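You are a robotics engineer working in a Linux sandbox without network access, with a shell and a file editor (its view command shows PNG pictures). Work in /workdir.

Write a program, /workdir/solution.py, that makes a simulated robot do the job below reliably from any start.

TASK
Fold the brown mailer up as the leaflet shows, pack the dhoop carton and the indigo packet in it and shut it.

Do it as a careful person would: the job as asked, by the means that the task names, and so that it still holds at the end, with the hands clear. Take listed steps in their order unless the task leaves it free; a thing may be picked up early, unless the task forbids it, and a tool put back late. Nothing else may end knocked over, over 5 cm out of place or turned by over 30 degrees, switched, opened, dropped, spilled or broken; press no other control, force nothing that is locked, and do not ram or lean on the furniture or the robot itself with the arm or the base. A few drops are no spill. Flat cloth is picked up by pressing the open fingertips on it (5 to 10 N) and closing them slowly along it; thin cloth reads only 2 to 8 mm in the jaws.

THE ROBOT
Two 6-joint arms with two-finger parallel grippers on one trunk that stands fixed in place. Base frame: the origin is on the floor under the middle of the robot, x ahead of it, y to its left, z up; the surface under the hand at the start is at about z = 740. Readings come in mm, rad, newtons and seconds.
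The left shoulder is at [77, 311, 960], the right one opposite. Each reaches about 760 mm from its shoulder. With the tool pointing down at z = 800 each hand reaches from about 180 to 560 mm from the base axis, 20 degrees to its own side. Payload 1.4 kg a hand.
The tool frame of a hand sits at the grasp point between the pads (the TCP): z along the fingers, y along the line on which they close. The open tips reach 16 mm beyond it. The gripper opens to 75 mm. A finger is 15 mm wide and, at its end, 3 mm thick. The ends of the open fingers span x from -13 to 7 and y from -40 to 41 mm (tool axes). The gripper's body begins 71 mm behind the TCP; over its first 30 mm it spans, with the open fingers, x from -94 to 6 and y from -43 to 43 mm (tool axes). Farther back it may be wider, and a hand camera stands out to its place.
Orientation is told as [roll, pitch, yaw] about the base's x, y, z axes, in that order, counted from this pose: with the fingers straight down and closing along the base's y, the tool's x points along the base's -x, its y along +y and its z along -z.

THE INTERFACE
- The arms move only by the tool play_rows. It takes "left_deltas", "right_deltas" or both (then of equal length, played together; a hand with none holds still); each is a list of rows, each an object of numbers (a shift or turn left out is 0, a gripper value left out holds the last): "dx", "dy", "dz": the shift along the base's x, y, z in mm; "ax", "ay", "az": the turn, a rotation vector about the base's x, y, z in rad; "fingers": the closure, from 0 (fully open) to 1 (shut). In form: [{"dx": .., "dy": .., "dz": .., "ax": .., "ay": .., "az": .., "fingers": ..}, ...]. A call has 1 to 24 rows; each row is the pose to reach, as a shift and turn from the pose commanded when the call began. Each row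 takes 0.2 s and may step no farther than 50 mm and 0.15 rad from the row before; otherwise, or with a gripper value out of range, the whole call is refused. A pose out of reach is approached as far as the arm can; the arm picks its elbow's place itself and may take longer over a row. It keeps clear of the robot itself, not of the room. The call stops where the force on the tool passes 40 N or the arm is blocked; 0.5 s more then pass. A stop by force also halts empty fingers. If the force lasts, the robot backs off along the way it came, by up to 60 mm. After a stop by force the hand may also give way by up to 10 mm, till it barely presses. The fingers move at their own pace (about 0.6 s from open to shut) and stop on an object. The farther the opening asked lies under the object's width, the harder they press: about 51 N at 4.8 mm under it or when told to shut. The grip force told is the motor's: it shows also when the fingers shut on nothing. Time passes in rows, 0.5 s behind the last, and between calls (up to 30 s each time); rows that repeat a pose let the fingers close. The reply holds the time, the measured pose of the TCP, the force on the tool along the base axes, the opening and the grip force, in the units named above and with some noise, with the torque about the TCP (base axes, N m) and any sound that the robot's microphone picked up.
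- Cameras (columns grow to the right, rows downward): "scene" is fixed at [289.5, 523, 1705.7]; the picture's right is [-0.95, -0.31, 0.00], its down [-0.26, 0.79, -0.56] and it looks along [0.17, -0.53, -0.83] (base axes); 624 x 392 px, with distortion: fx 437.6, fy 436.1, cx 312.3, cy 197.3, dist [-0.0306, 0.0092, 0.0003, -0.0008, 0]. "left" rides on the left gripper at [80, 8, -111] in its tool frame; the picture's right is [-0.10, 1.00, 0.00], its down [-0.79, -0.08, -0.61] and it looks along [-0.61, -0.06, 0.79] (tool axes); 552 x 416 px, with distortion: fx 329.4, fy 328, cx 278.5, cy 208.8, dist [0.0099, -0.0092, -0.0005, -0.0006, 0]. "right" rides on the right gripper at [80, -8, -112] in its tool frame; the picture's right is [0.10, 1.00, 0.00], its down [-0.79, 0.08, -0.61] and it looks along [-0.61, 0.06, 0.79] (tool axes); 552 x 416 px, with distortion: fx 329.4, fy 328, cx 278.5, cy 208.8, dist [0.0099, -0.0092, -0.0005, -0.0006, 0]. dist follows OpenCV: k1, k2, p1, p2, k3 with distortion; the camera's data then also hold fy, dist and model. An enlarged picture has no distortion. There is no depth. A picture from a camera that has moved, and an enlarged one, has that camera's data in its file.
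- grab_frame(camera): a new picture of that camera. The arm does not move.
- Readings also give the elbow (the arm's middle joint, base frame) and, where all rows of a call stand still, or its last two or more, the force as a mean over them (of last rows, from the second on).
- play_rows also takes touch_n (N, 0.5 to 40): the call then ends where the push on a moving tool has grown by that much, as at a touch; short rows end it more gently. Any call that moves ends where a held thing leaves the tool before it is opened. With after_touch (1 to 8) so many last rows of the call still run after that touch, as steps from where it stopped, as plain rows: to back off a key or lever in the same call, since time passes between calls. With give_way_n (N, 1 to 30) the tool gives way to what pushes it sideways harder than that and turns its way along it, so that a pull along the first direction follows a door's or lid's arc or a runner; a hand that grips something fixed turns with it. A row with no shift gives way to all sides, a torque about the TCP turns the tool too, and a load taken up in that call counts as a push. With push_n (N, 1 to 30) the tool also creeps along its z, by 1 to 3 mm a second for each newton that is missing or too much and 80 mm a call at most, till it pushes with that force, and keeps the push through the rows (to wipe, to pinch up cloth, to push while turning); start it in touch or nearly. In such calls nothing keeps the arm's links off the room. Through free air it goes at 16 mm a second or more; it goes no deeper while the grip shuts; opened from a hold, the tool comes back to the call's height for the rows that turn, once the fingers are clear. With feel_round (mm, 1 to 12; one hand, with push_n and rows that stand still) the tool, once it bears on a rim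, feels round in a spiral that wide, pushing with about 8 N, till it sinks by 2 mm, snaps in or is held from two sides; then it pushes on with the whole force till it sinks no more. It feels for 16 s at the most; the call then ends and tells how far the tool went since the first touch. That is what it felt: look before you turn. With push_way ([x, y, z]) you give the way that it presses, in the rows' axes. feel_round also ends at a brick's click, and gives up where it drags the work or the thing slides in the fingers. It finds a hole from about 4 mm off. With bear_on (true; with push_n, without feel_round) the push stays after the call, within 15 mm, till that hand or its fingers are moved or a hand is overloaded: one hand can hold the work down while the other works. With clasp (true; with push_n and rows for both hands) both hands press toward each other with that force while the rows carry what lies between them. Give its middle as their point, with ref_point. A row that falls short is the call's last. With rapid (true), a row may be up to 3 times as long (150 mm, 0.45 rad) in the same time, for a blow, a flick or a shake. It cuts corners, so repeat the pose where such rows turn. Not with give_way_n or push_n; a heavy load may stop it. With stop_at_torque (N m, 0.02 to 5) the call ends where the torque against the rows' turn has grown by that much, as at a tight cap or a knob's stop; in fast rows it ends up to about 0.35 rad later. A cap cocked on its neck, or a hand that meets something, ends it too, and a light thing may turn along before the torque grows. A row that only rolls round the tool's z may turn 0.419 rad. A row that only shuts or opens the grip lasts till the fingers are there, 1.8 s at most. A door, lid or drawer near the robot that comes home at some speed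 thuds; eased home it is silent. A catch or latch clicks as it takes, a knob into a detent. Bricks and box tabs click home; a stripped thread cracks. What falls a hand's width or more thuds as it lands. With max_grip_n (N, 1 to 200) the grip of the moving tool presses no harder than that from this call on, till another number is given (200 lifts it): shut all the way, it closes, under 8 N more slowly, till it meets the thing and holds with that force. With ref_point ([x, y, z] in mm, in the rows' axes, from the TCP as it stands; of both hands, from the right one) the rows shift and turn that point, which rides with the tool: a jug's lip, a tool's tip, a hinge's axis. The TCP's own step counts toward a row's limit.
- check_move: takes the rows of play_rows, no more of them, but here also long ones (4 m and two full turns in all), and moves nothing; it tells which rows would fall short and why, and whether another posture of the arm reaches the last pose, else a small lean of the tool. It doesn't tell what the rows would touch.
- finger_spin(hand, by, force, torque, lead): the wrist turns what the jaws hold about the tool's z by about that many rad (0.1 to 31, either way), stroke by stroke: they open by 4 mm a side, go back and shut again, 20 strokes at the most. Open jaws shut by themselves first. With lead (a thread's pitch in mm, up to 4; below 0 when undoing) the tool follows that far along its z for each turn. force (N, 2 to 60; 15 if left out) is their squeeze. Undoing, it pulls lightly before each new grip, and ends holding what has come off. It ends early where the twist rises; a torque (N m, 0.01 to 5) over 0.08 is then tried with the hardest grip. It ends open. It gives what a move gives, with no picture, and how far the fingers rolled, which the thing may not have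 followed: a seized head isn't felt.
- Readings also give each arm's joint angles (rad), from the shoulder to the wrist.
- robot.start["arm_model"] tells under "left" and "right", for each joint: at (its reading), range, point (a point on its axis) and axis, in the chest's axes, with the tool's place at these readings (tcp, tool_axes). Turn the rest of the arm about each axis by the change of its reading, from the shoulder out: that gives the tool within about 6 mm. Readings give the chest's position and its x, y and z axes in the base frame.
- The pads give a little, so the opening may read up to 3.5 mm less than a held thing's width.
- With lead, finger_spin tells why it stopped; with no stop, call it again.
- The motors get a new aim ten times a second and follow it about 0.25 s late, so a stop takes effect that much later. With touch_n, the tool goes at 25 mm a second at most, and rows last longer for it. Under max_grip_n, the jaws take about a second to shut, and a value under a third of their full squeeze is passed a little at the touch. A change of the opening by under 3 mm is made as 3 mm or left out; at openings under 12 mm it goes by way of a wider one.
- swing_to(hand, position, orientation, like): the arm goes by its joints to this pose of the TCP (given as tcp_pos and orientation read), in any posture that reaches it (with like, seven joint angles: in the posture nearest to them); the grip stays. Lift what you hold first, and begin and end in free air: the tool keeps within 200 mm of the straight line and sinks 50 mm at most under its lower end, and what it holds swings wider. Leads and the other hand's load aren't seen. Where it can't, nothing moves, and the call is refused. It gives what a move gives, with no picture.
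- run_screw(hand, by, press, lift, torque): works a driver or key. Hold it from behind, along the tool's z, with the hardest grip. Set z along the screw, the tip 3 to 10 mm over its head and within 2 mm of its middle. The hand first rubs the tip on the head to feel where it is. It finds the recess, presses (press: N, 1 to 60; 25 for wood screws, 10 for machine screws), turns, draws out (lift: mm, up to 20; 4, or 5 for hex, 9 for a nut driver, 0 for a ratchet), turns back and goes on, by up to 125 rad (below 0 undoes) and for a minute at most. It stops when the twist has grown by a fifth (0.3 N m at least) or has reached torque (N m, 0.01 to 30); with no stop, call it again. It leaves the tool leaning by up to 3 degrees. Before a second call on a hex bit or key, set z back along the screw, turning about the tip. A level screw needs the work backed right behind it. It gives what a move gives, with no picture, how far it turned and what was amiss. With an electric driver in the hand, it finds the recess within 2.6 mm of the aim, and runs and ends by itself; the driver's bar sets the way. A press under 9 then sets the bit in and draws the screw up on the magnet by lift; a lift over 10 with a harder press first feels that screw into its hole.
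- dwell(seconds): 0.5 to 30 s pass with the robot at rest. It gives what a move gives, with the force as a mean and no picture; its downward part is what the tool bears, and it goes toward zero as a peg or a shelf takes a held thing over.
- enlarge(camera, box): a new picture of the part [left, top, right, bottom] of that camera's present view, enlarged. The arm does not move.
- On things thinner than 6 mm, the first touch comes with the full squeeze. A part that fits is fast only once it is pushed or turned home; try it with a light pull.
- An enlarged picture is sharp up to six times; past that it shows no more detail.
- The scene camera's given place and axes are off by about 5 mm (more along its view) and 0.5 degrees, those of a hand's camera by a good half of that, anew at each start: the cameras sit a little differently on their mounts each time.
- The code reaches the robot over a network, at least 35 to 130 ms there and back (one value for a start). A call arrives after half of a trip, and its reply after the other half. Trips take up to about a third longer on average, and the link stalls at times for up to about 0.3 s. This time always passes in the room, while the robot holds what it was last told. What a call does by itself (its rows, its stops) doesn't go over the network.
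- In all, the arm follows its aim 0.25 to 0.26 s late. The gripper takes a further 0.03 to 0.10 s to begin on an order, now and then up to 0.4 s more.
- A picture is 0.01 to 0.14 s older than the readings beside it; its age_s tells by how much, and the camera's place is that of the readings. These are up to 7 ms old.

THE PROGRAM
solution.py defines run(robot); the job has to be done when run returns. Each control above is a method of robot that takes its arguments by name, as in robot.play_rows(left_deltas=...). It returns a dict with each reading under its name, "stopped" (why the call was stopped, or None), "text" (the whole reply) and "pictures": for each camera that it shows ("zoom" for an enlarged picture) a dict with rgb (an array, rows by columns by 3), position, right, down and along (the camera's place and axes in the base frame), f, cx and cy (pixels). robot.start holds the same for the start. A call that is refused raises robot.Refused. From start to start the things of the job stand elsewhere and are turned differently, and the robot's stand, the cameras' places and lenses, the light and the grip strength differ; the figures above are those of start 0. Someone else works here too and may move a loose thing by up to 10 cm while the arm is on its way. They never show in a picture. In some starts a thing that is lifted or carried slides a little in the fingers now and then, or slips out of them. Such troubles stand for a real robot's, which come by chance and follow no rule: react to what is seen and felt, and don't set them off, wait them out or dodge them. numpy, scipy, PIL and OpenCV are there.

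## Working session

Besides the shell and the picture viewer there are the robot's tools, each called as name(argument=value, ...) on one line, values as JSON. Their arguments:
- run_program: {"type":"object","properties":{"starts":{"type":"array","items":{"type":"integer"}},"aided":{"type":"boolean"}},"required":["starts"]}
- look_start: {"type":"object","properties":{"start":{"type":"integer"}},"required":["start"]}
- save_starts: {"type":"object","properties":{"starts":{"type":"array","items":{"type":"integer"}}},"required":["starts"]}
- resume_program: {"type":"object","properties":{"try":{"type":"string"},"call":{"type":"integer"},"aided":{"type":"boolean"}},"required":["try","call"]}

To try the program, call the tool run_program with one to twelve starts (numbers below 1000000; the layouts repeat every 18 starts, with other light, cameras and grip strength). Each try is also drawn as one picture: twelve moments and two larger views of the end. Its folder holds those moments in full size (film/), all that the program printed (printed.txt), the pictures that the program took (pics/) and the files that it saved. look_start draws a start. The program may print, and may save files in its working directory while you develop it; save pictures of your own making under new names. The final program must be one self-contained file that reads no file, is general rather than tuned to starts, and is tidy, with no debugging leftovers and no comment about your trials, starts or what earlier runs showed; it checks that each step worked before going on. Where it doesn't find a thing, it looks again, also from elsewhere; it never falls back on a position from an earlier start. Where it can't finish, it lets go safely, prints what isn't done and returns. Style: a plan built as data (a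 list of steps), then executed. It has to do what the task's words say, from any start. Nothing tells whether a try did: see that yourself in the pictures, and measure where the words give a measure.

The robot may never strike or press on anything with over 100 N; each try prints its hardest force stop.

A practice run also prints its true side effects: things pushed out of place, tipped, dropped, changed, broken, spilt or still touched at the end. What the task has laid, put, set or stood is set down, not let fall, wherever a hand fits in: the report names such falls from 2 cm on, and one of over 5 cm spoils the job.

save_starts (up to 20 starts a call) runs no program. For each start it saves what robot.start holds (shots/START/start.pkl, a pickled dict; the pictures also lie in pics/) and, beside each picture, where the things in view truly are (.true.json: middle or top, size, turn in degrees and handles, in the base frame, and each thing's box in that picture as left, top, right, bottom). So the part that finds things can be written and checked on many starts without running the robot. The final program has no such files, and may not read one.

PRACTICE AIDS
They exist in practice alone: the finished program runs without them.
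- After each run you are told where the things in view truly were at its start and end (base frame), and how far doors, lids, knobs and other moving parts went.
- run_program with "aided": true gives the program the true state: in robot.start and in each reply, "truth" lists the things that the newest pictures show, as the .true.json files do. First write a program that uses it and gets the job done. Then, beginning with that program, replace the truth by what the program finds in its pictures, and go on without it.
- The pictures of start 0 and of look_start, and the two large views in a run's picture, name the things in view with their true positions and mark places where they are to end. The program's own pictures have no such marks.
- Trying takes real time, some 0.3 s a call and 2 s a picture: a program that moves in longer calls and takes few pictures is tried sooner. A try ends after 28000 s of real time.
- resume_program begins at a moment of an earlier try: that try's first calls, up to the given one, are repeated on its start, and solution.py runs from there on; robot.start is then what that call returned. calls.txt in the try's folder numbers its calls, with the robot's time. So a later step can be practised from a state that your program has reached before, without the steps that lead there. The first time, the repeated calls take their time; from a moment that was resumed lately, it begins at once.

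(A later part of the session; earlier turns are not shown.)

```bash
cd /workdir && cat src/f_job.py src/g_survey.py src/h_walls.py
```

```text
# ---------------------------------------------------------------------------------------------------
# What the steps share
# ---------------------------------------------------------------------------------------------------

CAMERA_DOUBT = (1, 1, 1, 0.004, 0.004, 0.004)
AJAR = 36          # the opening with which a panel is met and left
FLAP_REST, FLAP_HELD = 34, 66


def over(box, point, turn, opening=None, force=(0, 0, 0), contact=(0, 0, 0)):
    """An aim that is given in the mailer's level frame."""
    axes = box.ground[:3, :3]
    return Aim(apply(box.ground, point), axes @ turn, opening, axes @ force, contact)


def by_faces(box, panel, spot, along, across, opening=0, down=0):
    """The aim that has a panel between the pads. The spot and the directions are those on the flat blank."""
    return Aim(box.point(panel, *spot), box.axes(panel) @ pointing((*along, 0), (*across, 0)), opening, -down * Z)


def by_side_flap(box, side, angle, opening=0, down=0, tilt=5):
    """The aim that has a side's inner wall between the pads, folded by `angle` from the outer wall."""
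    sign = SIDES[side]
    return by_faces(box.but(side, top=0, inner=angle), f'{side}_inner', (0, sign * (INNER_V + 42)),
                    (sin(tilt), -sign * cos(tilt)), (-1, 0), opening, down)


def way_to_flap(box, side, tilt):
    """Five aims: steep open jaws come in along a side flap, then shut as they lift it."""
    angle, flap = box[f'{side}_top'] + box[f'{side}_inner'], f'{side}_inner'
    meeting = replace(by_side_flap(box, side, 58, AJAR + 2, tilt=tilt),
                      point=by_side_flap(box, side, max(36, angle + 3)).point)
    outside = meeting.point + 50 * SIDES[side] * box.axes(flap)[:, 1]
    return [replace(meeting, point=outside + 25 * box.axes('floor')[:, 2]), replace(meeting, point=outside), meeting,
            by_side_flap(box, side, 58, tilt=tilt), by_side_flap(box, side, FLAP_HELD, down=2, tilt=tilt)]


class Eyes:
    """Turns the hand cameras' pictures into views."""

    def __init__(self, robot, hands):
        self.robot, self.hands = robot, hands
        self.told = {side: np.linalg.inv(arm.tool) @ camera_pose(robot.start['pictures'][side])
                     for side, arm in hands.arms.items()}
        self.mounts = dict(self.told)

    def view(self, side):
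        picture = self.robot.grab_frame(camera=side)['pictures'][side]
        arm = self.hands.arms[side]
        joints, _ = arm.inverse(camera_pose(picture) @ np.linalg.inv(self.told[side]), self.hands.joints(side))
        view = View(picture, arm.forward(joints + arm.offsets) @ self.mounts[side],
                    self.hands.parts(side)[:-3] + self.hands.parts(OTHER[side]))
        view.joints = joints
        return view


class Job:
    """What is known about the things, and the acts that several steps use."""

    def __init__(self, robot):
        self.hands = Hands(robot)
        self.eyes = Eyes(robot, self.hands)
        self.mishaps = Trouble, robot.Refused
        self.box = Shape.flat(x=400)
        self.room = None     # the least and the greatest x of the blank as found: so much of the table is free
        self.lane = None     # the y at which the mailer is folded
        self.holds = {}      # for each hand that holds the mailer, its pose in the frame of the floor
        self.latched = set()
        self.items = {}      # where each item was seen last
        self.load = None     # the item that is being carried, with the hand and the grasp
        self.packed = []
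        self.attempt = 0     # how often the present step has been tried before

    def look(self, expected=None, sides=SIDES, **doubts):
        """Fits the mailer to new pictures from where the hands are."""
        expected = expected or self.box
        views = [self.eyes.view(side) for side in sides]
        doubts = dict(x=10, y=10, yaw=4) | {name: 8 for name in CREASES if expected[name]} | doubts
        fit = self.fit(views, expected, expected, doubts)
        if fit.quality < 0.6:
            doubts |= dict(x=100, y=100, yaw=30)
            fit = max(fit, self.fit(views, scan_table(views, expected, 120), expected, doubts), key=lambda f: f.quality)
        if fit.quality < 0.4:
            raise Trouble('the mailer is not to be made out')
        self.box = fit.shape
        return fit

    @staticmethod
    def fit(views, start, expected, doubts):
        shape, _ = search_shape(views, start, expected, doubts, (16, 8, 4, 2))
        return fit_edges([copy(view) for view in views], shape, expected, doubts, CAMERA_DOUBT)

    def look_over(self, expected=None, **doubts):
        """Takes the free hands up to where they see all of the mailer, and looks."""
        middle = apply(self.box.ground, (10, 0, 30))
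        self.hands.travel({side: lookout(side, middle) for side in SIDES if side not in self.holds})
        return self.look(expected, **doubts)

    def held(self, box, side, down=0):
        """The aim of a holding hand that has the mailer's floor where `box` has it."""
        tool = box.frame('floor') @ self.holds[side]
        return Aim(tool[:3, 3], tool[:3, :3], 0, -down * Z)

    def note_hold(self, side):
        self.holds[side] = np.linalg.inv(self.box.frame('floor')) @ self.hands.tool(side)

    def hold_flaps(self, sides, tilt=None):
        """Grips side flaps by their faces, which holds the whole mailer."""
        box, ways = self.box, {}
        for side in [side for side in sides if side not in self.holds]:
            tilts = [tilt] if tilt else (5, -10, 20, -20, 30, -30, 40)
            way = partial(way_to_flap, box, side)
            ways[side] = way(self.hands.arms[side].easiest(tilts, way))
        if not ways:
            return
        self.hands.travel({side: way[0] for side, way in ways.items()})
        self.hands.move({side: way[1:3] for side, way in ways.items()}, step=25)
        self.hands.move({side: way[3:] for side, way in ways.items()}, step=8, rest=3)
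        self.hands.check_grip(ways)
        for side, way in ways.items():
            self.holds[side] = np.linalg.inv(box.frame('floor')) @ way[-1].pose
            self.box = self.box.but(side, top=0, inner=FLAP_HELD)

    def let_flaps_go(self, sides):
        ways = {}
        for side in [side for side in sides if side in self.holds]:
            tilt = np.degrees(np.arcsin(self.holds.pop(side)[0, 2]))
            self.box = self.box.but(side, inner=FLAP_REST)
            ways[side] = way_to_flap(self.box, side, tilt)[::-1]
        if ways:
            self.hands.move({side: way[2:3] for side, way in ways.items()}, step=8)
            self.hands.move({side: way[3:] for side, way in ways.items()}, step=25, rest=0)

    def carry(self, shapes, down=0, step=40):
        """Takes the mailer through the given places with the hands that hold it."""
        self.hands.move({side: [self.held(box, side, down) for box in shapes] for side in self.holds}, step)
        self.hands.check_grip(self.holds)
        self.box = shapes[-1]


# ---------------------------------------------------------------------------------------------------
# Steps: finding the blank
# ---------------------------------------------------------------------------------------------------

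def sight_blank(job, side, blank):
    """Looks at the flat blank with one camera, whose pose may be far off. None if it doesn't show well."""
    view = job.eyes.view(side)
    for reach in (0, 200):
        start = scan_table([view], blank, reach) if reach else blank
        shape, _ = search_shape([view], start, start, dict(x=30, y=30, yaw=8), (16, 8, 4, 2))
        fitted = copy(view)
        fit = fit_edges([fitted], shape, shape, {}, (30, 30, 30, 0.1, 0.1, 0.1))
        if fit.quality > 0.7 and fit.seen.sum() > 60:
            return Sighting(side, view.joints, fitted, shape, fit.information)
    return None


def varied_lookouts(arm, side, blank, count):
    """Easy lookouts on the blank whose postures differ as much as can be."""
    far = blank.outline()[:, 0].max()
    choices = []
    for lean, ahead, spin in product((0, 25, 50), (-20, 5, 30), (-70, -25, 20, 65, 110)):
        aim = lookout(side, blank.point('floor', 20, 40 * SIDES[side]), 300, lean, ahead, spin)
        x, _, z = apply(aim.pose, np.vstack(hand_parts(WIDEST))).T
        if z.min() > TABLE + 75 and x.max() < far - 30 and arm.room(aim) > 12:
            choices.append((aim, arm.posture_for(aim)[0]))
    chosen = choices[:1]
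    while len(chosen) < min(count, len(choices)):
        chosen.append(max(choices, key=lambda a: min(np.linalg.norm(a[1] - b[1]) for b in chosen)))
    return [aim for aim, _ in sorted(chosen, key=lambda choice: choice[1][5])]


def stand_by(side):
    return Aim(vec(330, 400 * SIDES[side], TABLE + 210), hand_turn(side), WIDEST)


def calibrate(job):
    """Finds the blank, and from many views of it the true angles of the joints and places of the cameras."""
    hands, blank, sightings = job.hands, job.box, []
    for side in SIDES:
        for y in (0, 150, -150):
            hands.travel({side: lookout(side, vec(blank['x'], blank['y'] + y, TABLE), 400),
                          OTHER[side]: stand_by(OTHER[side])})
            if sighting := sight_blank(job, side, blank):
                break
        else:
            raise Trouble('the blank is not to be seen')
        blank = sighting.blank
        sightings.append(sighting)
        for aim in varied_lookouts(hands.arms[side], side, blank, 8):
            hands.travel({side: aim}, rest=3)
            sightings += filter(None, [sight_blank(job, side, blank)])
        hands.travel({side: stand_by(side)})
    offsets, mounts, job.box, errors = solve_calibration(hands.arms, job.eyes.told, sightings)
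    agreeing = [each.side for each, error in zip(sightings, errors) if error < 7]
    if min(map(agreeing.count, SIDES)) < 6 or len(agreeing) < len(sightings) - 2:
        raise Trouble('the views of the blank do not agree')
    for side in SIDES:
        hands.arms[side].offsets, job.eyes.mounts[side] = offsets[side], mounts[side]
    x = job.box.outline()[:, 0]
    job.room, job.lane = (x.min(), x.max()), min(0, job.box['y'] / 2)


# ---------------------------------------------------------------------------------------------------
# Steps: the front and back walls and their ears
# ---------------------------------------------------------------------------------------------------

SETTING_TIME = 13    # seconds for which a crease is held


def placed(job, x, **changes):
    """The mailer square to the robot and as near to `x` as the free part of the table allows."""
    box = job.box.but(x=0, y=job.lane, yaw=0, z=0, roll=0, pitch=0).but(**changes)
    nearest = job.room[0] + 35 + FLOOR_U * np.interp(box['pitch'], (0, 25), (1, -1))
    return box.but(x=max(nearest, min(x, job.room[1] + 15 - box.outline()[:, 0].max())))


def way_between(box, place):
    return [box.but(**{name: box[name] + (place[name] - box[name]) * share for name in ('x', 'y', 'yaw')})
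            for share in np.linspace(0, 1, 5)]


def lies_at(box, place, within):
    return np.hypot(box['x'] - place['x'], box['y'] - place['y']) < within and abs(box['yaw']) < within / 3


def raise_side_flaps(job):
    """Squeezes the blank between two fingertips, so that its side flaps rise and can be gripped.
    The lowest corner of each fingertip leads, since it has only the card's edge to bear on."""
    hands, root, top = job.hands, 161, 80
    length, first_lean = END_V - root, (5, 10, 0)[job.attempt % 3]

    def tip(side, ahead, out, height, lean=first_lean, inward=0, down=0):
        sign, leading = SIDES[side], np.sign(ahead)
        return over(job.box, (0, sign * out, height), hand_turn(side, lean, ahead, 12 * leading), WIDEST,
                    (0, -sign * inward, -down), (5 * leading, 38 * sign, TIP))

    def tips(path):
        return {side: [tip(side, aheads[side], *each) for each in path] for side in SIDES}

    def on_arc(angle, force=9):
        slant, lean = angle - min(angle / 2, 20), min(first_lean + angle / 2, 15 + angle / 5)
        return root + length * cos(angle), length * sin(angle), lean, force * cos(slant), force * sin(slant)

    job.look_over()
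    hover, beside, away = (END_V + 14, 80), (END_V + 14, 8), (END_V + 15, 110, 20)
    aheads = {side: hands.arms[side].easiest((10, -10, 20, -20), lambda ahead: [
        tip(side, ahead, *each) for each in (beside, on_arc(top), away)]) for side in SIDES}
    hands.travel({side: tip(side, aheads[side], *hover) for side in SIDES})
    job.look()
    hands.move(tips([hover, beside]), rest=0)
    hands.move(tips([(out, 0, first_lean, inward, 4) for out, inward in ((END_V + 12, 0), (END_V, 2), (END_V, 8))]), step=8)
    hands.move(tips([on_arc(angle) for angle in np.linspace(0, top, 8)[1:]]), step=16)
    hands.move(tips([on_arc(top, 0), (END_V + 15, 70, 25), away]), step=20)
    job.look_over(job.box.but(left_inner=25, right_inner=25), left_inner=15, right_inner=15)


def side_flaps_raised(job):
    return all(job.box[f'{side}_top'] + job.box[f'{side}_inner'] > 14 for side in SIDES)


def bring_to_place(job):
    job.hold_flaps(SIDES)
    job.carry(way_between(job.box, placed(job, 340))[1:], step=15)
    job.let_flaps_go(SIDES)
    job.look_over()


def crease_back_wall(job):
    """Tips the floor up about the back crease, while the table keeps the back wall and the lid down."""
    job.hold_flaps(SIDES, tilt=15)
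    job.carry([placed(job, 340 - 1.6 * angle, pitch=angle, back=angle) for angle in np.linspace(0, 68, 8)], down=3)
    job.hands.wait(10)
    job.carry([placed(job, x, pitch=angle, back=angle) for x, angle in ((275, 56), (345, 45))], down=1.5)


def fold_front_wall(job):
    """The right hand offers the front wall to the left, which folds it till its ears meet the side walls."""
    hands = job.hands

    def by_wall(box, opening=0, down=0):
        return by_faces(box, 'front', (-FLOOR_U - 54, 36), (cos(36), -sin(36)), Y[:2], opening, down)

    def tipped(front):
        pitch = max(0, 45 * (1 - front / 88))
        return placed(job, 345, front=front, pitch=pitch, back=max(pitch, 30))

    job.hold_flaps(['right'], tilt=15)
    job.carry([tipped(job.box['front'])], down=1)
    job.let_flaps_go(['left'])
    hands.move({'left': [by_wall(job.box, 52).backed(70), by_wall(job.box, 52)]})
    hands.pinch(['left'])
    shapes = [tipped(front) for front in np.linspace(job.box['front'], 88, 5)]
    hands.move({'left': [by_wall(box, down=2.5) for box in shapes], 'right': [job.held(box, 'right', 2) for box in shapes]})
    box = job.box = shapes[-1]
    hands.move({'left': [by_wall(box.but(front=front), down=2.5) for front in (105, 125, 141)]})
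    hands.wait(SETTING_TIME)
    hands.move({'left': [by_wall(box.but(front=front), down=1) for front in (120, 100, 84)]}, rest=0)
    hands.set_jaws(['left'], AJAR)
    hands.move({'left': [by_wall(box.but(front=84), AJAR).backed(70)]})
    job.look_over(box.but(front=82))


def fold_back_wall(job):
    """The left hand folds the back wall by the lid, which it also bends back out of the way."""
    hands = job.hands

    def by_wing(box, opening=0, back=0):
        aim = by_faces(box, 'left_wing', (180, 104 + back), (-cos(62), -sin(62)), (-1, 0), opening)
        if opening:     # open jaws come in steeper than the lid stands, to keep the wrist off the table
            aim.turn = about(box.ground[:3, 1], min(0, box['back'] + box['lid'] - box['pitch'] - 77)) @ aim.turn
        return aim

    def shaped(back, lid, pitch=0):
        """`lid` counts from the table."""
        return placed(job, 385, back=back, lid=lid - back + pitch, pitch=pitch)

    def pressing(back, lid, down):
        box = shaped(back, lid)
        return by_wing(box).pushing(-down * Z, box.point('back', LID_U, 70, 0))

    job.hold_flaps(['right'], tilt=15)
    back, tip = job.box['back'], min(0, job.box['back'] + job.box['lid'] - 68)
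    job.carry([placed(job, 385)], step=12)
    hands.travel({'left': over(job.box, (0, 220, 220), hand_turn('left', 30, 0, -40), 71, contact=(0, 0, TIP))})
    job.carry([placed(job, 385, pitch=pitch) for pitch in (tip / 2, tip)], down=1, step=20)
    hands.move({'left': [by_wing(job.box, 71, back=62), by_wing(job.box, 71)]})
    hands.move({'left': [by_wing(job.box)]})
    hands.check_grip(['left'])
    shapes = [shaped(back + (max(back, 76) - back) * share, 68 + 16 * share, tip * (1 - share))
              for share in np.linspace(0, 1, 4)]
    hands.move({'left': [replace(by_wing(box), force=-0.5 * Z) for box in shapes],
                'right': [job.held(box, 'right', 1) for box in shapes]})
    job.box = shapes[-1]
    job.let_flaps_go(['right'])
    hands.move({'left': [replace(by_wing(shaped(back, lid)), force=-down * Z)
                         for back, lid, down in ((90, 99, 1.5), (105, 113, 2.5), (120, 123, 3))]})
    hands.move({'left': [pressing(*each) for each in ((132, 130, 5), (141, 132, 9), (141, 120, 14), (141, 105, 15),
                                                      (141, 88, 15), (141, 70, 15))]}, step=15)
    hands.wait(SETTING_TIME)
    hands.move({'left': [pressing(*each) for each in ((141, 85, 8), (120, 75, 3), (100, 70, 1), (90, 70, 0))]})
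    hands.move({'left': [by_wing(shaped(90, 70), WIDEST)] * 2 + [by_wing(shaped(90, 70), WIDEST, back=62)]}, step=20)
    job.look_over(job.box.but(back=80, lid=-36, left_back_ear=-8, right_back_ear=-8))


def fold_ear(job, side, wall):
    """Swings an ear in by its faces, while the other hand holds the mailer."""
    hands, sign, ear = job.hands, SIDES[side], f'{side}_{wall}_ear'
    spot, along, across = {'back': ((FLOOR_U + 47, 126 * sign), (-cos(35), -sin(35) * sign), (0, sign)),
                           'front': ((-FLOOR_U - 48, 126 * sign), (1, 0), (0, -sign))}[wall]

    def by_ear(angle, opening=0, upright=88):
        return by_faces(job.box.but(**{ear: angle, wall: upright}), ear, spot, along, across, opening)

    if OTHER[side] not in job.holds:
        job.hold_flaps([OTHER[side]])
        job.let_flaps_go([side])
        job.look_over()
    first, resting = max(job.box[ear], 0 if wall == 'back' else 12), job.box[wall] + 3
    hands.travel({side: by_ear(first, 30, resting).backed(75)})
    hands.move({side: [by_ear(first, 30, resting)]})
    hands.move({side: [by_ear(first)]})
    hands.check_grip([side])
    hands.move({side: [by_ear(angle) for angle in np.linspace(first, 146, 8)]})
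    hands.wait(SETTING_TIME)
    hands.move({side: [by_ear(115), by_ear(88, upright=resting)]}, rest=0)
    hands.set_jaws([side], 30)
    hands.move({side: [by_ear(88, 30, resting).backed(70)]})
    job.look_over(job.box.but(**{ear: 86}))
```

```bash
cd /workdir && cat src/i_sides.py src/j_pack.py
```

```text
# ---------------------------------------------------------------------------------------------------
# Steps: the side walls
# ---------------------------------------------------------------------------------------------------

LOOSE = 13    # the opening that keeps a double wall together but leaves the ears in it free
UPRIGHT = 87.4


def at_ears(box, side, u, height, opening=None, down=0):
    """The aim that has a side's two ears between the fingers, which slant across the gap between them."""
    return over(box, (u, 91.5 * SIDES[side], height), hand_turn(side, 0, 27), opening, -down * Z, (0, 0, TIP))


def draw_ears_down(job, side, u, stroke):
    """Pinches a side's two ears lightly and draws them down till the fingertips stand on the floor."""
    hands, box = job.hands, job.box
    hands.travel({side: at_ears(box, side, 0, 110, 22)}, rest=0)
    hands.move({side: [at_ears(box, side, u, 70), at_ears(box, side, u, 18)]}, step=20, rest=0)
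    hands.move({side: [at_ears(box, side, u, 5, 14, down=4)]}, step=5, rest=2)
    floor = apply(hands.tool(side), TIP * Z)[2] - TABLE
    start = at_ears(box, side, u, floor + stroke)
    hands.move({side: [start.shifted(5 * Z), start]}, step=5, rest=2)
    hands.insist(side, start, within=1)
    hands.pinch_lightly(side)
    hands.move({side: [at_ears(box, side, u + 2, floor, down=9)]}, step=4, rest=3)
    job.note_hold(side)


def hold_walls_upright(job, side):
    """Leaning out, the front and back walls lift their ears into the way of a side wall's top;
    leaning in, they jam its inner wall. So one hand keeps them just short of upright, by two of their ears.
    The slanting fingers have the back ear by their tips; the nearer they are, the more they take the front ear."""
    hands, u, extra = job.hands, 7.5, 0
    job.let_flaps_go(SIDES)
    for leeway in (1.9, 2.1, 2.3, 2.6, 3):
        job.look_over()
        resting = job.box
        draw_ears_down(job, side, u, np.clip(1.05 * (UPRIGHT - resting['back']) + extra, 3, 17))
        job.look(resting.but(front=UPRIGHT, back=UPRIGHT), front=5, back=5)
        front, back = job.box['front'] - UPRIGHT, job.box['back'] - UPRIGHT
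        if max(abs(front), abs(back)) < leeway:
            return hands.pinch([side])
        u += np.clip((front - back) / 2, -2, 2)
        if job.box['back'] > resting['back'] + 3:
            extra -= np.clip((front + 3 * back) / 4, -3, 3)
        lift_off(job, side)
    raise Trouble('the front and back walls do not stand upright')


def astride(box, side, u, height, ahead, opening, down=0):
    """The aim that has a side's double wall between the fingers."""
    return over(box, (u, EAR_V * SIDES[side], height), hand_turn(side, 0, ahead), opening, -down * Z, (0, 0, TIP))


def hold_wall(job, side):
    aim = astride(job.box, side, 10, 36, 30, AJAR)
    job.hands.travel({side: astride(job.box, side, 0, 110, 30, AJAR)})
    job.hands.move({side: [aim]}, step=25)
    job.hands.pinch([side], 6, 12, grip=30)
    job.note_hold(side)


def lift_off(job, side):
    """Lets go of what a hand holds from above."""
    job.holds.pop(side, None)
    job.hands.release(side, 24)
    here = job.hands.here(side)
    job.hands.move({side: [here.shifted(rise * Z) for rise in (6, 100)]}, step=25)


def raise_outer_wall(job, side):
    """Pulls the outer wall up by the inner one, so that it keeps standing far enough to be pushed."""
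    hands, sign = job.hands, SIDES[side]

    def by_flap(outer, inner, lift=0, inward=0, opening=0):
        """`inner` counts from the table; the forces act along the outer wall's normal and toward its crease."""
        force = (0, -sign * (lift * sin(outer) + inward * cos(outer)), lift * cos(outer) - inward * sin(outer))
        aim = by_side_flap(job.box.but(side, outer=outer), side, inner - outer, opening)
        return replace(aim, force=job.box.ground[:3, :3] @ force)

    job.hold_flaps([side])
    hands.move({side: [by_flap(*each) for each in ((4, 65, 0, 2), (10, 78, 0, 4), (25, 88, 1, 4), (45, 95, 1, 3),
                                                   (68, 100, 1.5, 2), (90, 105, 1.7, 4))]}, step=15)
    hands.wait(5)
    hands.move({side: [by_flap(70, 92, 0.7), by_flap(46, 78)]}, rest=0)
    del job.holds[side]
    hands.set_jaws([side], 52)
    hands.move({side: [by_flap(46, 78, opening=52).backed(55)]})
    job.look_over(job.box.but(side, outer=39, inner=34))


def roll_inner_wall(job, side):
    """One finger stands the outer wall up, breaks the top crease over the ears and rolls the inner wall in.
    It ends with the double wall pinched."""
    hands, sign, box = job.hands, SIDES[side], job.box

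    def finger_on_inner(outer, top, inner, reach, lean, opening, force=0, slant=0, gap=0):
        """The tip of the inner finger on the inner wall, `reach` from its crease, pushing `slant` off downward."""
        point = box.but(side, outer=outer, top=top, inner=inner).point(f'{side}_inner', -8, sign * (INNER_V + reach), -gap)
        aim = over(box, Z, hand_turn(side, lean, 12), opening, force * vec(0, -sign * sin(slant), -cos(slant)),
                   (0, -sign * (opening / 2 + 1), TIP))
        return replace(aim, point=point)

    def play(path, step):
        hands.move({side: [finger_on_inner(*each) for each in path]}, step)

    hands.travel({side: over(box, (-8, 220 * sign, 140), hand_turn(side, 30, 12), 52, contact=(0, 0, TIP))})
    hands.move({side: [over(box, (-8, 220 * sign, 55), hand_turn(side, 35, 12), 52, contact=(0, 0, TIP)),
                       finger_on_inner(40, 0, 32, 12, 35, 52, gap=22), finger_on_inner(42, 0, 32, 10, 35, 52, gap=3)]},
               step=25, rest=0)
    play([(60, 0, 29, 10, 35, 52, 0.7, 90), (75, 0, 29, 10, 35, 52, 1, 80), (88, 0, 30, 10, 35, 52, 1.5, 70)], 12)
    for top, inner, force, slant in ((12, 60, 8, 35), (20, 60, 12, 30), (40, 55, 13, 25), (65, 50, 12, 18), (85, 45, 12, 12)):
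        play([(90, top, inner, 10, 35, 52, force, slant)], 6)
    play([(90, 60, 40, 10, 35, 52, 3, 35), (90, 55, 35, 20, 35, 52, 2, 40), (90, 55, 40, 30, 35, 50, 2, 30)], 6)
    for each in ((65, 55, 34, 28, 40), (80, 60, 38, 20, 32), (88, 70, 42, 12, 24), (90, 83, 44, 5, 17)):
        play([(90, *each, 2)], 6)
    hands.move({side: [astride(box, side, -8, 26, 12, 0)]}, step=6, rest=4, max_grip_n=200)
    hands.check_grip([side], 6, 12)
    job.look(box.but(side, outer=90, top=65, inner=115))
    job.note_hold(side)


def press_tabs_home(job, side):
    """Pinched lightly, the double wall has its tabs over their slots, and the palm presses them in."""
    hands, box = job.hands, job.box

    def press(*path):
        top = apply(box.ground, (-27, EAR_V * SIDES[side], 68))
        hands.move({side: [astride(box, side, 33, height, 45, None).pushing(-down * Z, top) for height, down in path]},
                   step=8, rest=2)

    hands.set_jaws([side], 0, grip=5, rest=4)
    press((30, 0))
    press((23, 3), (20, 8), (17, 14))
    press((14, 21))
    if hands.clicks < 2:
        hands.set_jaws([side], LOOSE, rest=3)
        press((12, 27))
    press((24, 0))


def seat_wall(job, side):
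    """The palm, leaning in, presses a latched inner wall down to the floor."""
    def palm(gap, down=0):
        return over(job.box, (-12, 88 * SIDES[side], 68 + gap), hand_turn(side, -8, 45), 44, -down * Z, PALM)

    job.hands.travel({side: palm(70), OTHER[side]: stand_by(OTHER[side])})
    job.hands.move({side: [palm(12)]}, step=20, rest=0)
    job.hands.move({side: [palm(0, 3), palm(-2, 12), palm(-4, 21)]}, step=8, rest=3)
    job.hands.move({side: [palm(5), palm(70)]}, step=15)


def fold_side(job, side):
    hands, other = job.hands, OTHER[side]
    if other in job.latched:
        hold_wall(job, other)
    else:
        hold_walls_upright(job, other)
    raise_outer_wall(job, side)
    hands.clicks = 0
    roll_inner_wall(job, side)
    for _ in range(3):
        if hands.clicks < 2:
            press_tabs_home(job, side)
        if hands.clicks < 2:
            hands.set_jaws([side], 0)
    if hands.clicks < 2:
        raise Trouble('the tabs did not click home')
    job.latched.add(side)
    for hand in (other, side):
        lift_off(job, hand)
    job.look_over(job.box.but(side, top=87, inner=93))
    seat_wall(job, side)
    job.look_over()


# ---------------------------------------------------------------------------------------------------
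# Steps: the things to be packed
# ---------------------------------------------------------------------------------------------------

GENTLE = 8       # the grip on an item
HOVER = 120      # the distance from which an item is looked at before and after it is handled
PLAIN_GRASPS = [(flip, ahead, 0) for ahead in (15, 0, 30, 45) for flip in (0, 180)]
SKEW_GRASPS = [(flip, ahead, lean) for lean in (0, 10, -10, 20, -20) for ahead in (0, 15, 30, -15, -30) for flip in (0, 180)]


def by_sides(place, grasp, opening=None, rise=0):
    """The aim that has an item's long sides between the fingertips."""
    flip, ahead, lean = grasp
    turn = place[:3, :3] @ about(Z, flip) @ about(X, lean) @ about(Y, -ahead) @ DOWN
    return Aim(apply(place, (0, 0, 7 + rise)), turn, opening, contact=(0, 0, TIP))


def way_to_item(place, grasp):
    return [by_sides(place, grasp, WIDEST).backed(distance) for distance in (HOVER, 0)]


def turned_like(place, other):
    """The same place of an item, with its ends named so that they point as in another."""
    return place if place[:3, 0] @ other[:3, 0] > 0 else place @ pose(about(Z, 180))


def nearer_hand(job, point):
    return 'left' if point[1] > job.lane else 'right'


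def easy_to_pack(job, place):
    arm = job.hands.arms[nearer_hand(job, place[:3, 3])]
    return any(min(map(arm.room, way_to_item(place, grasp))) > 4 for grasp in PLAIN_GRASPS)


def clearance(job, points):
    """How far some points stay from where the blank and the hands on it will be during the folding."""
    box, place = job.box, placed(job, 340)
    body, flaps, hands = (-128, 295, 148), (-64, 64, 236), (-50, 75, 275)       # least u, greatest u, greatest |v|
    zones = [(box, hands), (place, hands), (place.but(x=place['x'] + 45), hands)]
    zones += product(way_between(box, place), (body, flaps))
    gaps = []
    for shape, (near, far, wide) in zones:
        u, v, _ = apply(np.linalg.inv(shape.ground), points).T
        gaps.append(np.max([near - u, u - far, np.abs(v) - wide], axis=0).min(axis=0))
    return np.min(gaps, axis=0)


def look_at(job, spot):
    """A view of a spot on the table, from a camera that is clear of the shelf under the shoulders."""
    side = nearer_hand(job, spot)
    aims = [lookout(side, spot, *choice) for choice in product((380, 310), (10, 30, -10, -30), (10, 25, -10), (0, -50, 50))]
    aims = [replace(aim, contact=aim.contact + 40 * X) for aim in aims]
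    aims = [aim for aim in aims if apply(aim.pose, CAMERA)[0] > SHELF_FRONT + 25]
    job.hands.travel({side: job.hands.arms[side].easiest(aims, lambda aim: [aim]), OTHER[side]: stand_by(OTHER[side])})
    return job.eyes.view(side)


def spots_on(side):
    return [vec(x, y * SIDES[side], TABLE) for y in (300, 120) for x in (450, 520, 380, 590, 310, 240)]


def find_item(job, item):
    """Searches the table for an item, first where it was seen last."""
    last = [job.items[item][:3, 3]] if item in job.items else []
    for spot in last + spots_on(item.side) + spots_on(OTHER[item.side]):
        place = find_in_view(look_at(job, spot), item, TABLE)
        if place is not None and (np.abs(place[:3, 3] - spot) < (130, 300, 50)).all():
            job.items[item] = place
            return place
    raise Trouble(f'the {item.name} is not to be seen')


def pick_up(job, item, grasps):
    """Grips an item once a close look has shown that it still lies where it did. Returns hand and grasp."""
    hands = job.hands
    for _ in range(4):
        place = job.items[item]
        side = nearer_hand(job, place[:3, 3])
        grasp = hands.arms[side].easiest(grasps, partial(way_to_item, place))
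        hands.travel({side: way_to_item(place, grasp)[0], OTHER[side]: stand_by(OTHER[side])}, rest=3)
        seen = find_in_view(job.eyes.view(side), item, TABLE)
        if seen is None:
            seen = find_item(job, item)
        job.items[item] = seen = turned_like(seen, place)
        if np.abs(item.corners(seen) - item.corners(place)).max() < 20:
            break
    else:
        raise Trouble(f'the {item.name} does not show in one place')
    aim = by_sides(seen, grasp, WIDEST)
    hands.move({side: [aim.backed(45)]}, rest=0)
    hands.move({side: [aim]}, step=15, rest=2)
    hands.insist(side, aim)
    hands.pinch([side], *item.widths, GENTLE)
    job.load = item, side, grasp
    return side, grasp


def put_down(job, place):
    """Lowers the carried item to `place`, and draws the fingers up along it."""
    hands, (item, side, grasp) = job.hands, job.load
    hands.move({side: [by_sides(place, grasp, rise=12)]}, step=20, rest=2)
    hands.check_grip([side], *item.widths)
    hands.move({side: [by_sides(place, grasp)]}, step=6, rest=2)
    hands.insist(side, by_sides(place, grasp), within=1.5)
    job.load, job.items[item] = None, place
    hands.set_jaws([side], item.size[1] + 7, rest=2)
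    hands.move({side: [by_sides(place, grasp, rise=rise) for rise in (25, 100)]}, step=20, rest=0)


def put_back(job):
    """Returns an item that is still in the hand to where it was taken from."""
    if job.load and job.hands.opening(job.load[1]) > job.load[0].widths[0]:
        item, side, grasp = job.load
        here = job.hands.here(side)
        job.hands.move({side: [here.shifted((TABLE + 125 - here.point[2]) * Z)]}, step=20, rest=0)
        job.hands.travel({side: by_sides(job.items[item], grasp, rise=100)})
        put_down(job, job.items[item])
    job.load = None


def free_places(job, item, side):
    """Places for an item on the bare table: first those out of the way, the nearest of them ahead."""
    here, grown = job.items[item], replace(item, size=np.add(item.size, 36))
    places = [pose(about(Z, turn) @ here[:3, :3], (x, job.lane + SIDES[side] * y, TABLE))
              for turn, x, y in product((0, 30, -30, 60, -60), range(300, 600, 15), range(180, 480, 15))]
    bare = np.zeros((len(places), 49))
    for spot in spots_on(side)[:3]:
        view = look_at(job, spot)
        points = np.array([grown.footprint(place) for place in places])
        bare += sample(bare_table(view), view.project(points.reshape(-1, 3))[0].reshape(-1, 49, 2))
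    footprints = np.array([item.footprint(place) for place in places])
    x = footprints[..., 0]
    usable = (bare.min(axis=1) > 0.5) & (x.min(axis=1) > job.room[0] + 20) & (x.max(axis=1) < job.room[1] + 10)
    merits = np.minimum(clearance(job, footprints), 20) - 0.03 * np.abs(footprints - item.footprint(here)).max(axis=(1, 2))
    return [places[index] for index in np.argsort(-merits) if usable[index] and merits[index] > -10]


def set_aside(job, item):
    """Moves an item to a better place, if it is in the way or hard to take and there is one."""
    hands, here = job.hands, find_item(job, item)
    if easy_to_pack(job, here) and clearance(job, item.footprint(here)) > 0:
        return
    places = free_places(job, item, nearer_hand(job, here[:3, 3]))
    if not places:
        return
    side, grasp = pick_up(job, item, PLAIN_GRASPS + SKEW_GRASPS)
    here = job.items[item]
    places = [turned_like(place, here) for place in places]
    place = next((place for place in places
                  if hands.arms[side].room(by_sides(place, grasp)) > 4 and easy_to_pack(job, place)), here)
    hands.move({side: [by_sides(each, grasp, rise=22) for each in (here, place)]}, step=25, rest=0)
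    put_down(job, place)
    find_item(job, item)


def lay_in(job, item):
    """Lays an item crosswise into the middle of the mailer, on top of what is there."""
    hands, level = job.hands, 2 * HALF_CARD + sum(each.size[2] for each in job.packed)
    if not easy_to_pack(job, find_item(job, item)):
        set_aside(job, item)
    side, grasp = pick_up(job, item, PLAIN_GRASPS)
    sign, other = SIDES[side], OTHER[side]

    def place():
        return job.box.ground @ pose(about(Z, grasp[0] - 90 * sign), level * Z)

    def carried(v, height):
        return by_sides(place(), grasp, rise=height - level).shifted(sign * v * job.box.ground[:3, 1])

    hands.move({side: [by_sides(job.items[item], grasp, rise=40)]}, step=20, rest=0)
    hands.check_grip([side], *item.widths)
    hands.travel({side: carried(225, 40), other: lookout(other, apply(job.box.ground, (10, 0, 30)))})
    job.look(sides=[other])
    hands.check_grip([side], *item.widths)
    hands.move({side: [carried(205, 86), carried(0, 86)], other: [stand_by(other)] * 2}, step=30, rest=2)
    hands.check_grip([side], *item.widths)
    hands.insist(side, carried(0, 86), (1, 1, 0), within=2.5)
    put_down(job, place())


def lies_inside(job, item):
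    """Looks into the mailer from one place after another, till an item shows there."""
    job.look_over()
    for ahead, side in product((-10, 15), SIDES):
        job.hands.travel({side: lookout(side, apply(job.box.ground, (0, 0, 30)), 320, 15, ahead),
                          OTHER[side]: stand_by(OTHER[side])})
        if share_inside(job.eyes.view(side), item, job.box) > 0.25:
            return True
    return False


def pack(job, item):
    if not (job.attempt and lies_inside(job, item)):
        lay_in(job, item)
        if not lies_inside(job, item):
            raise Trouble(f'the {item.name} is not in the mailer')
    job.packed.append(item)
```

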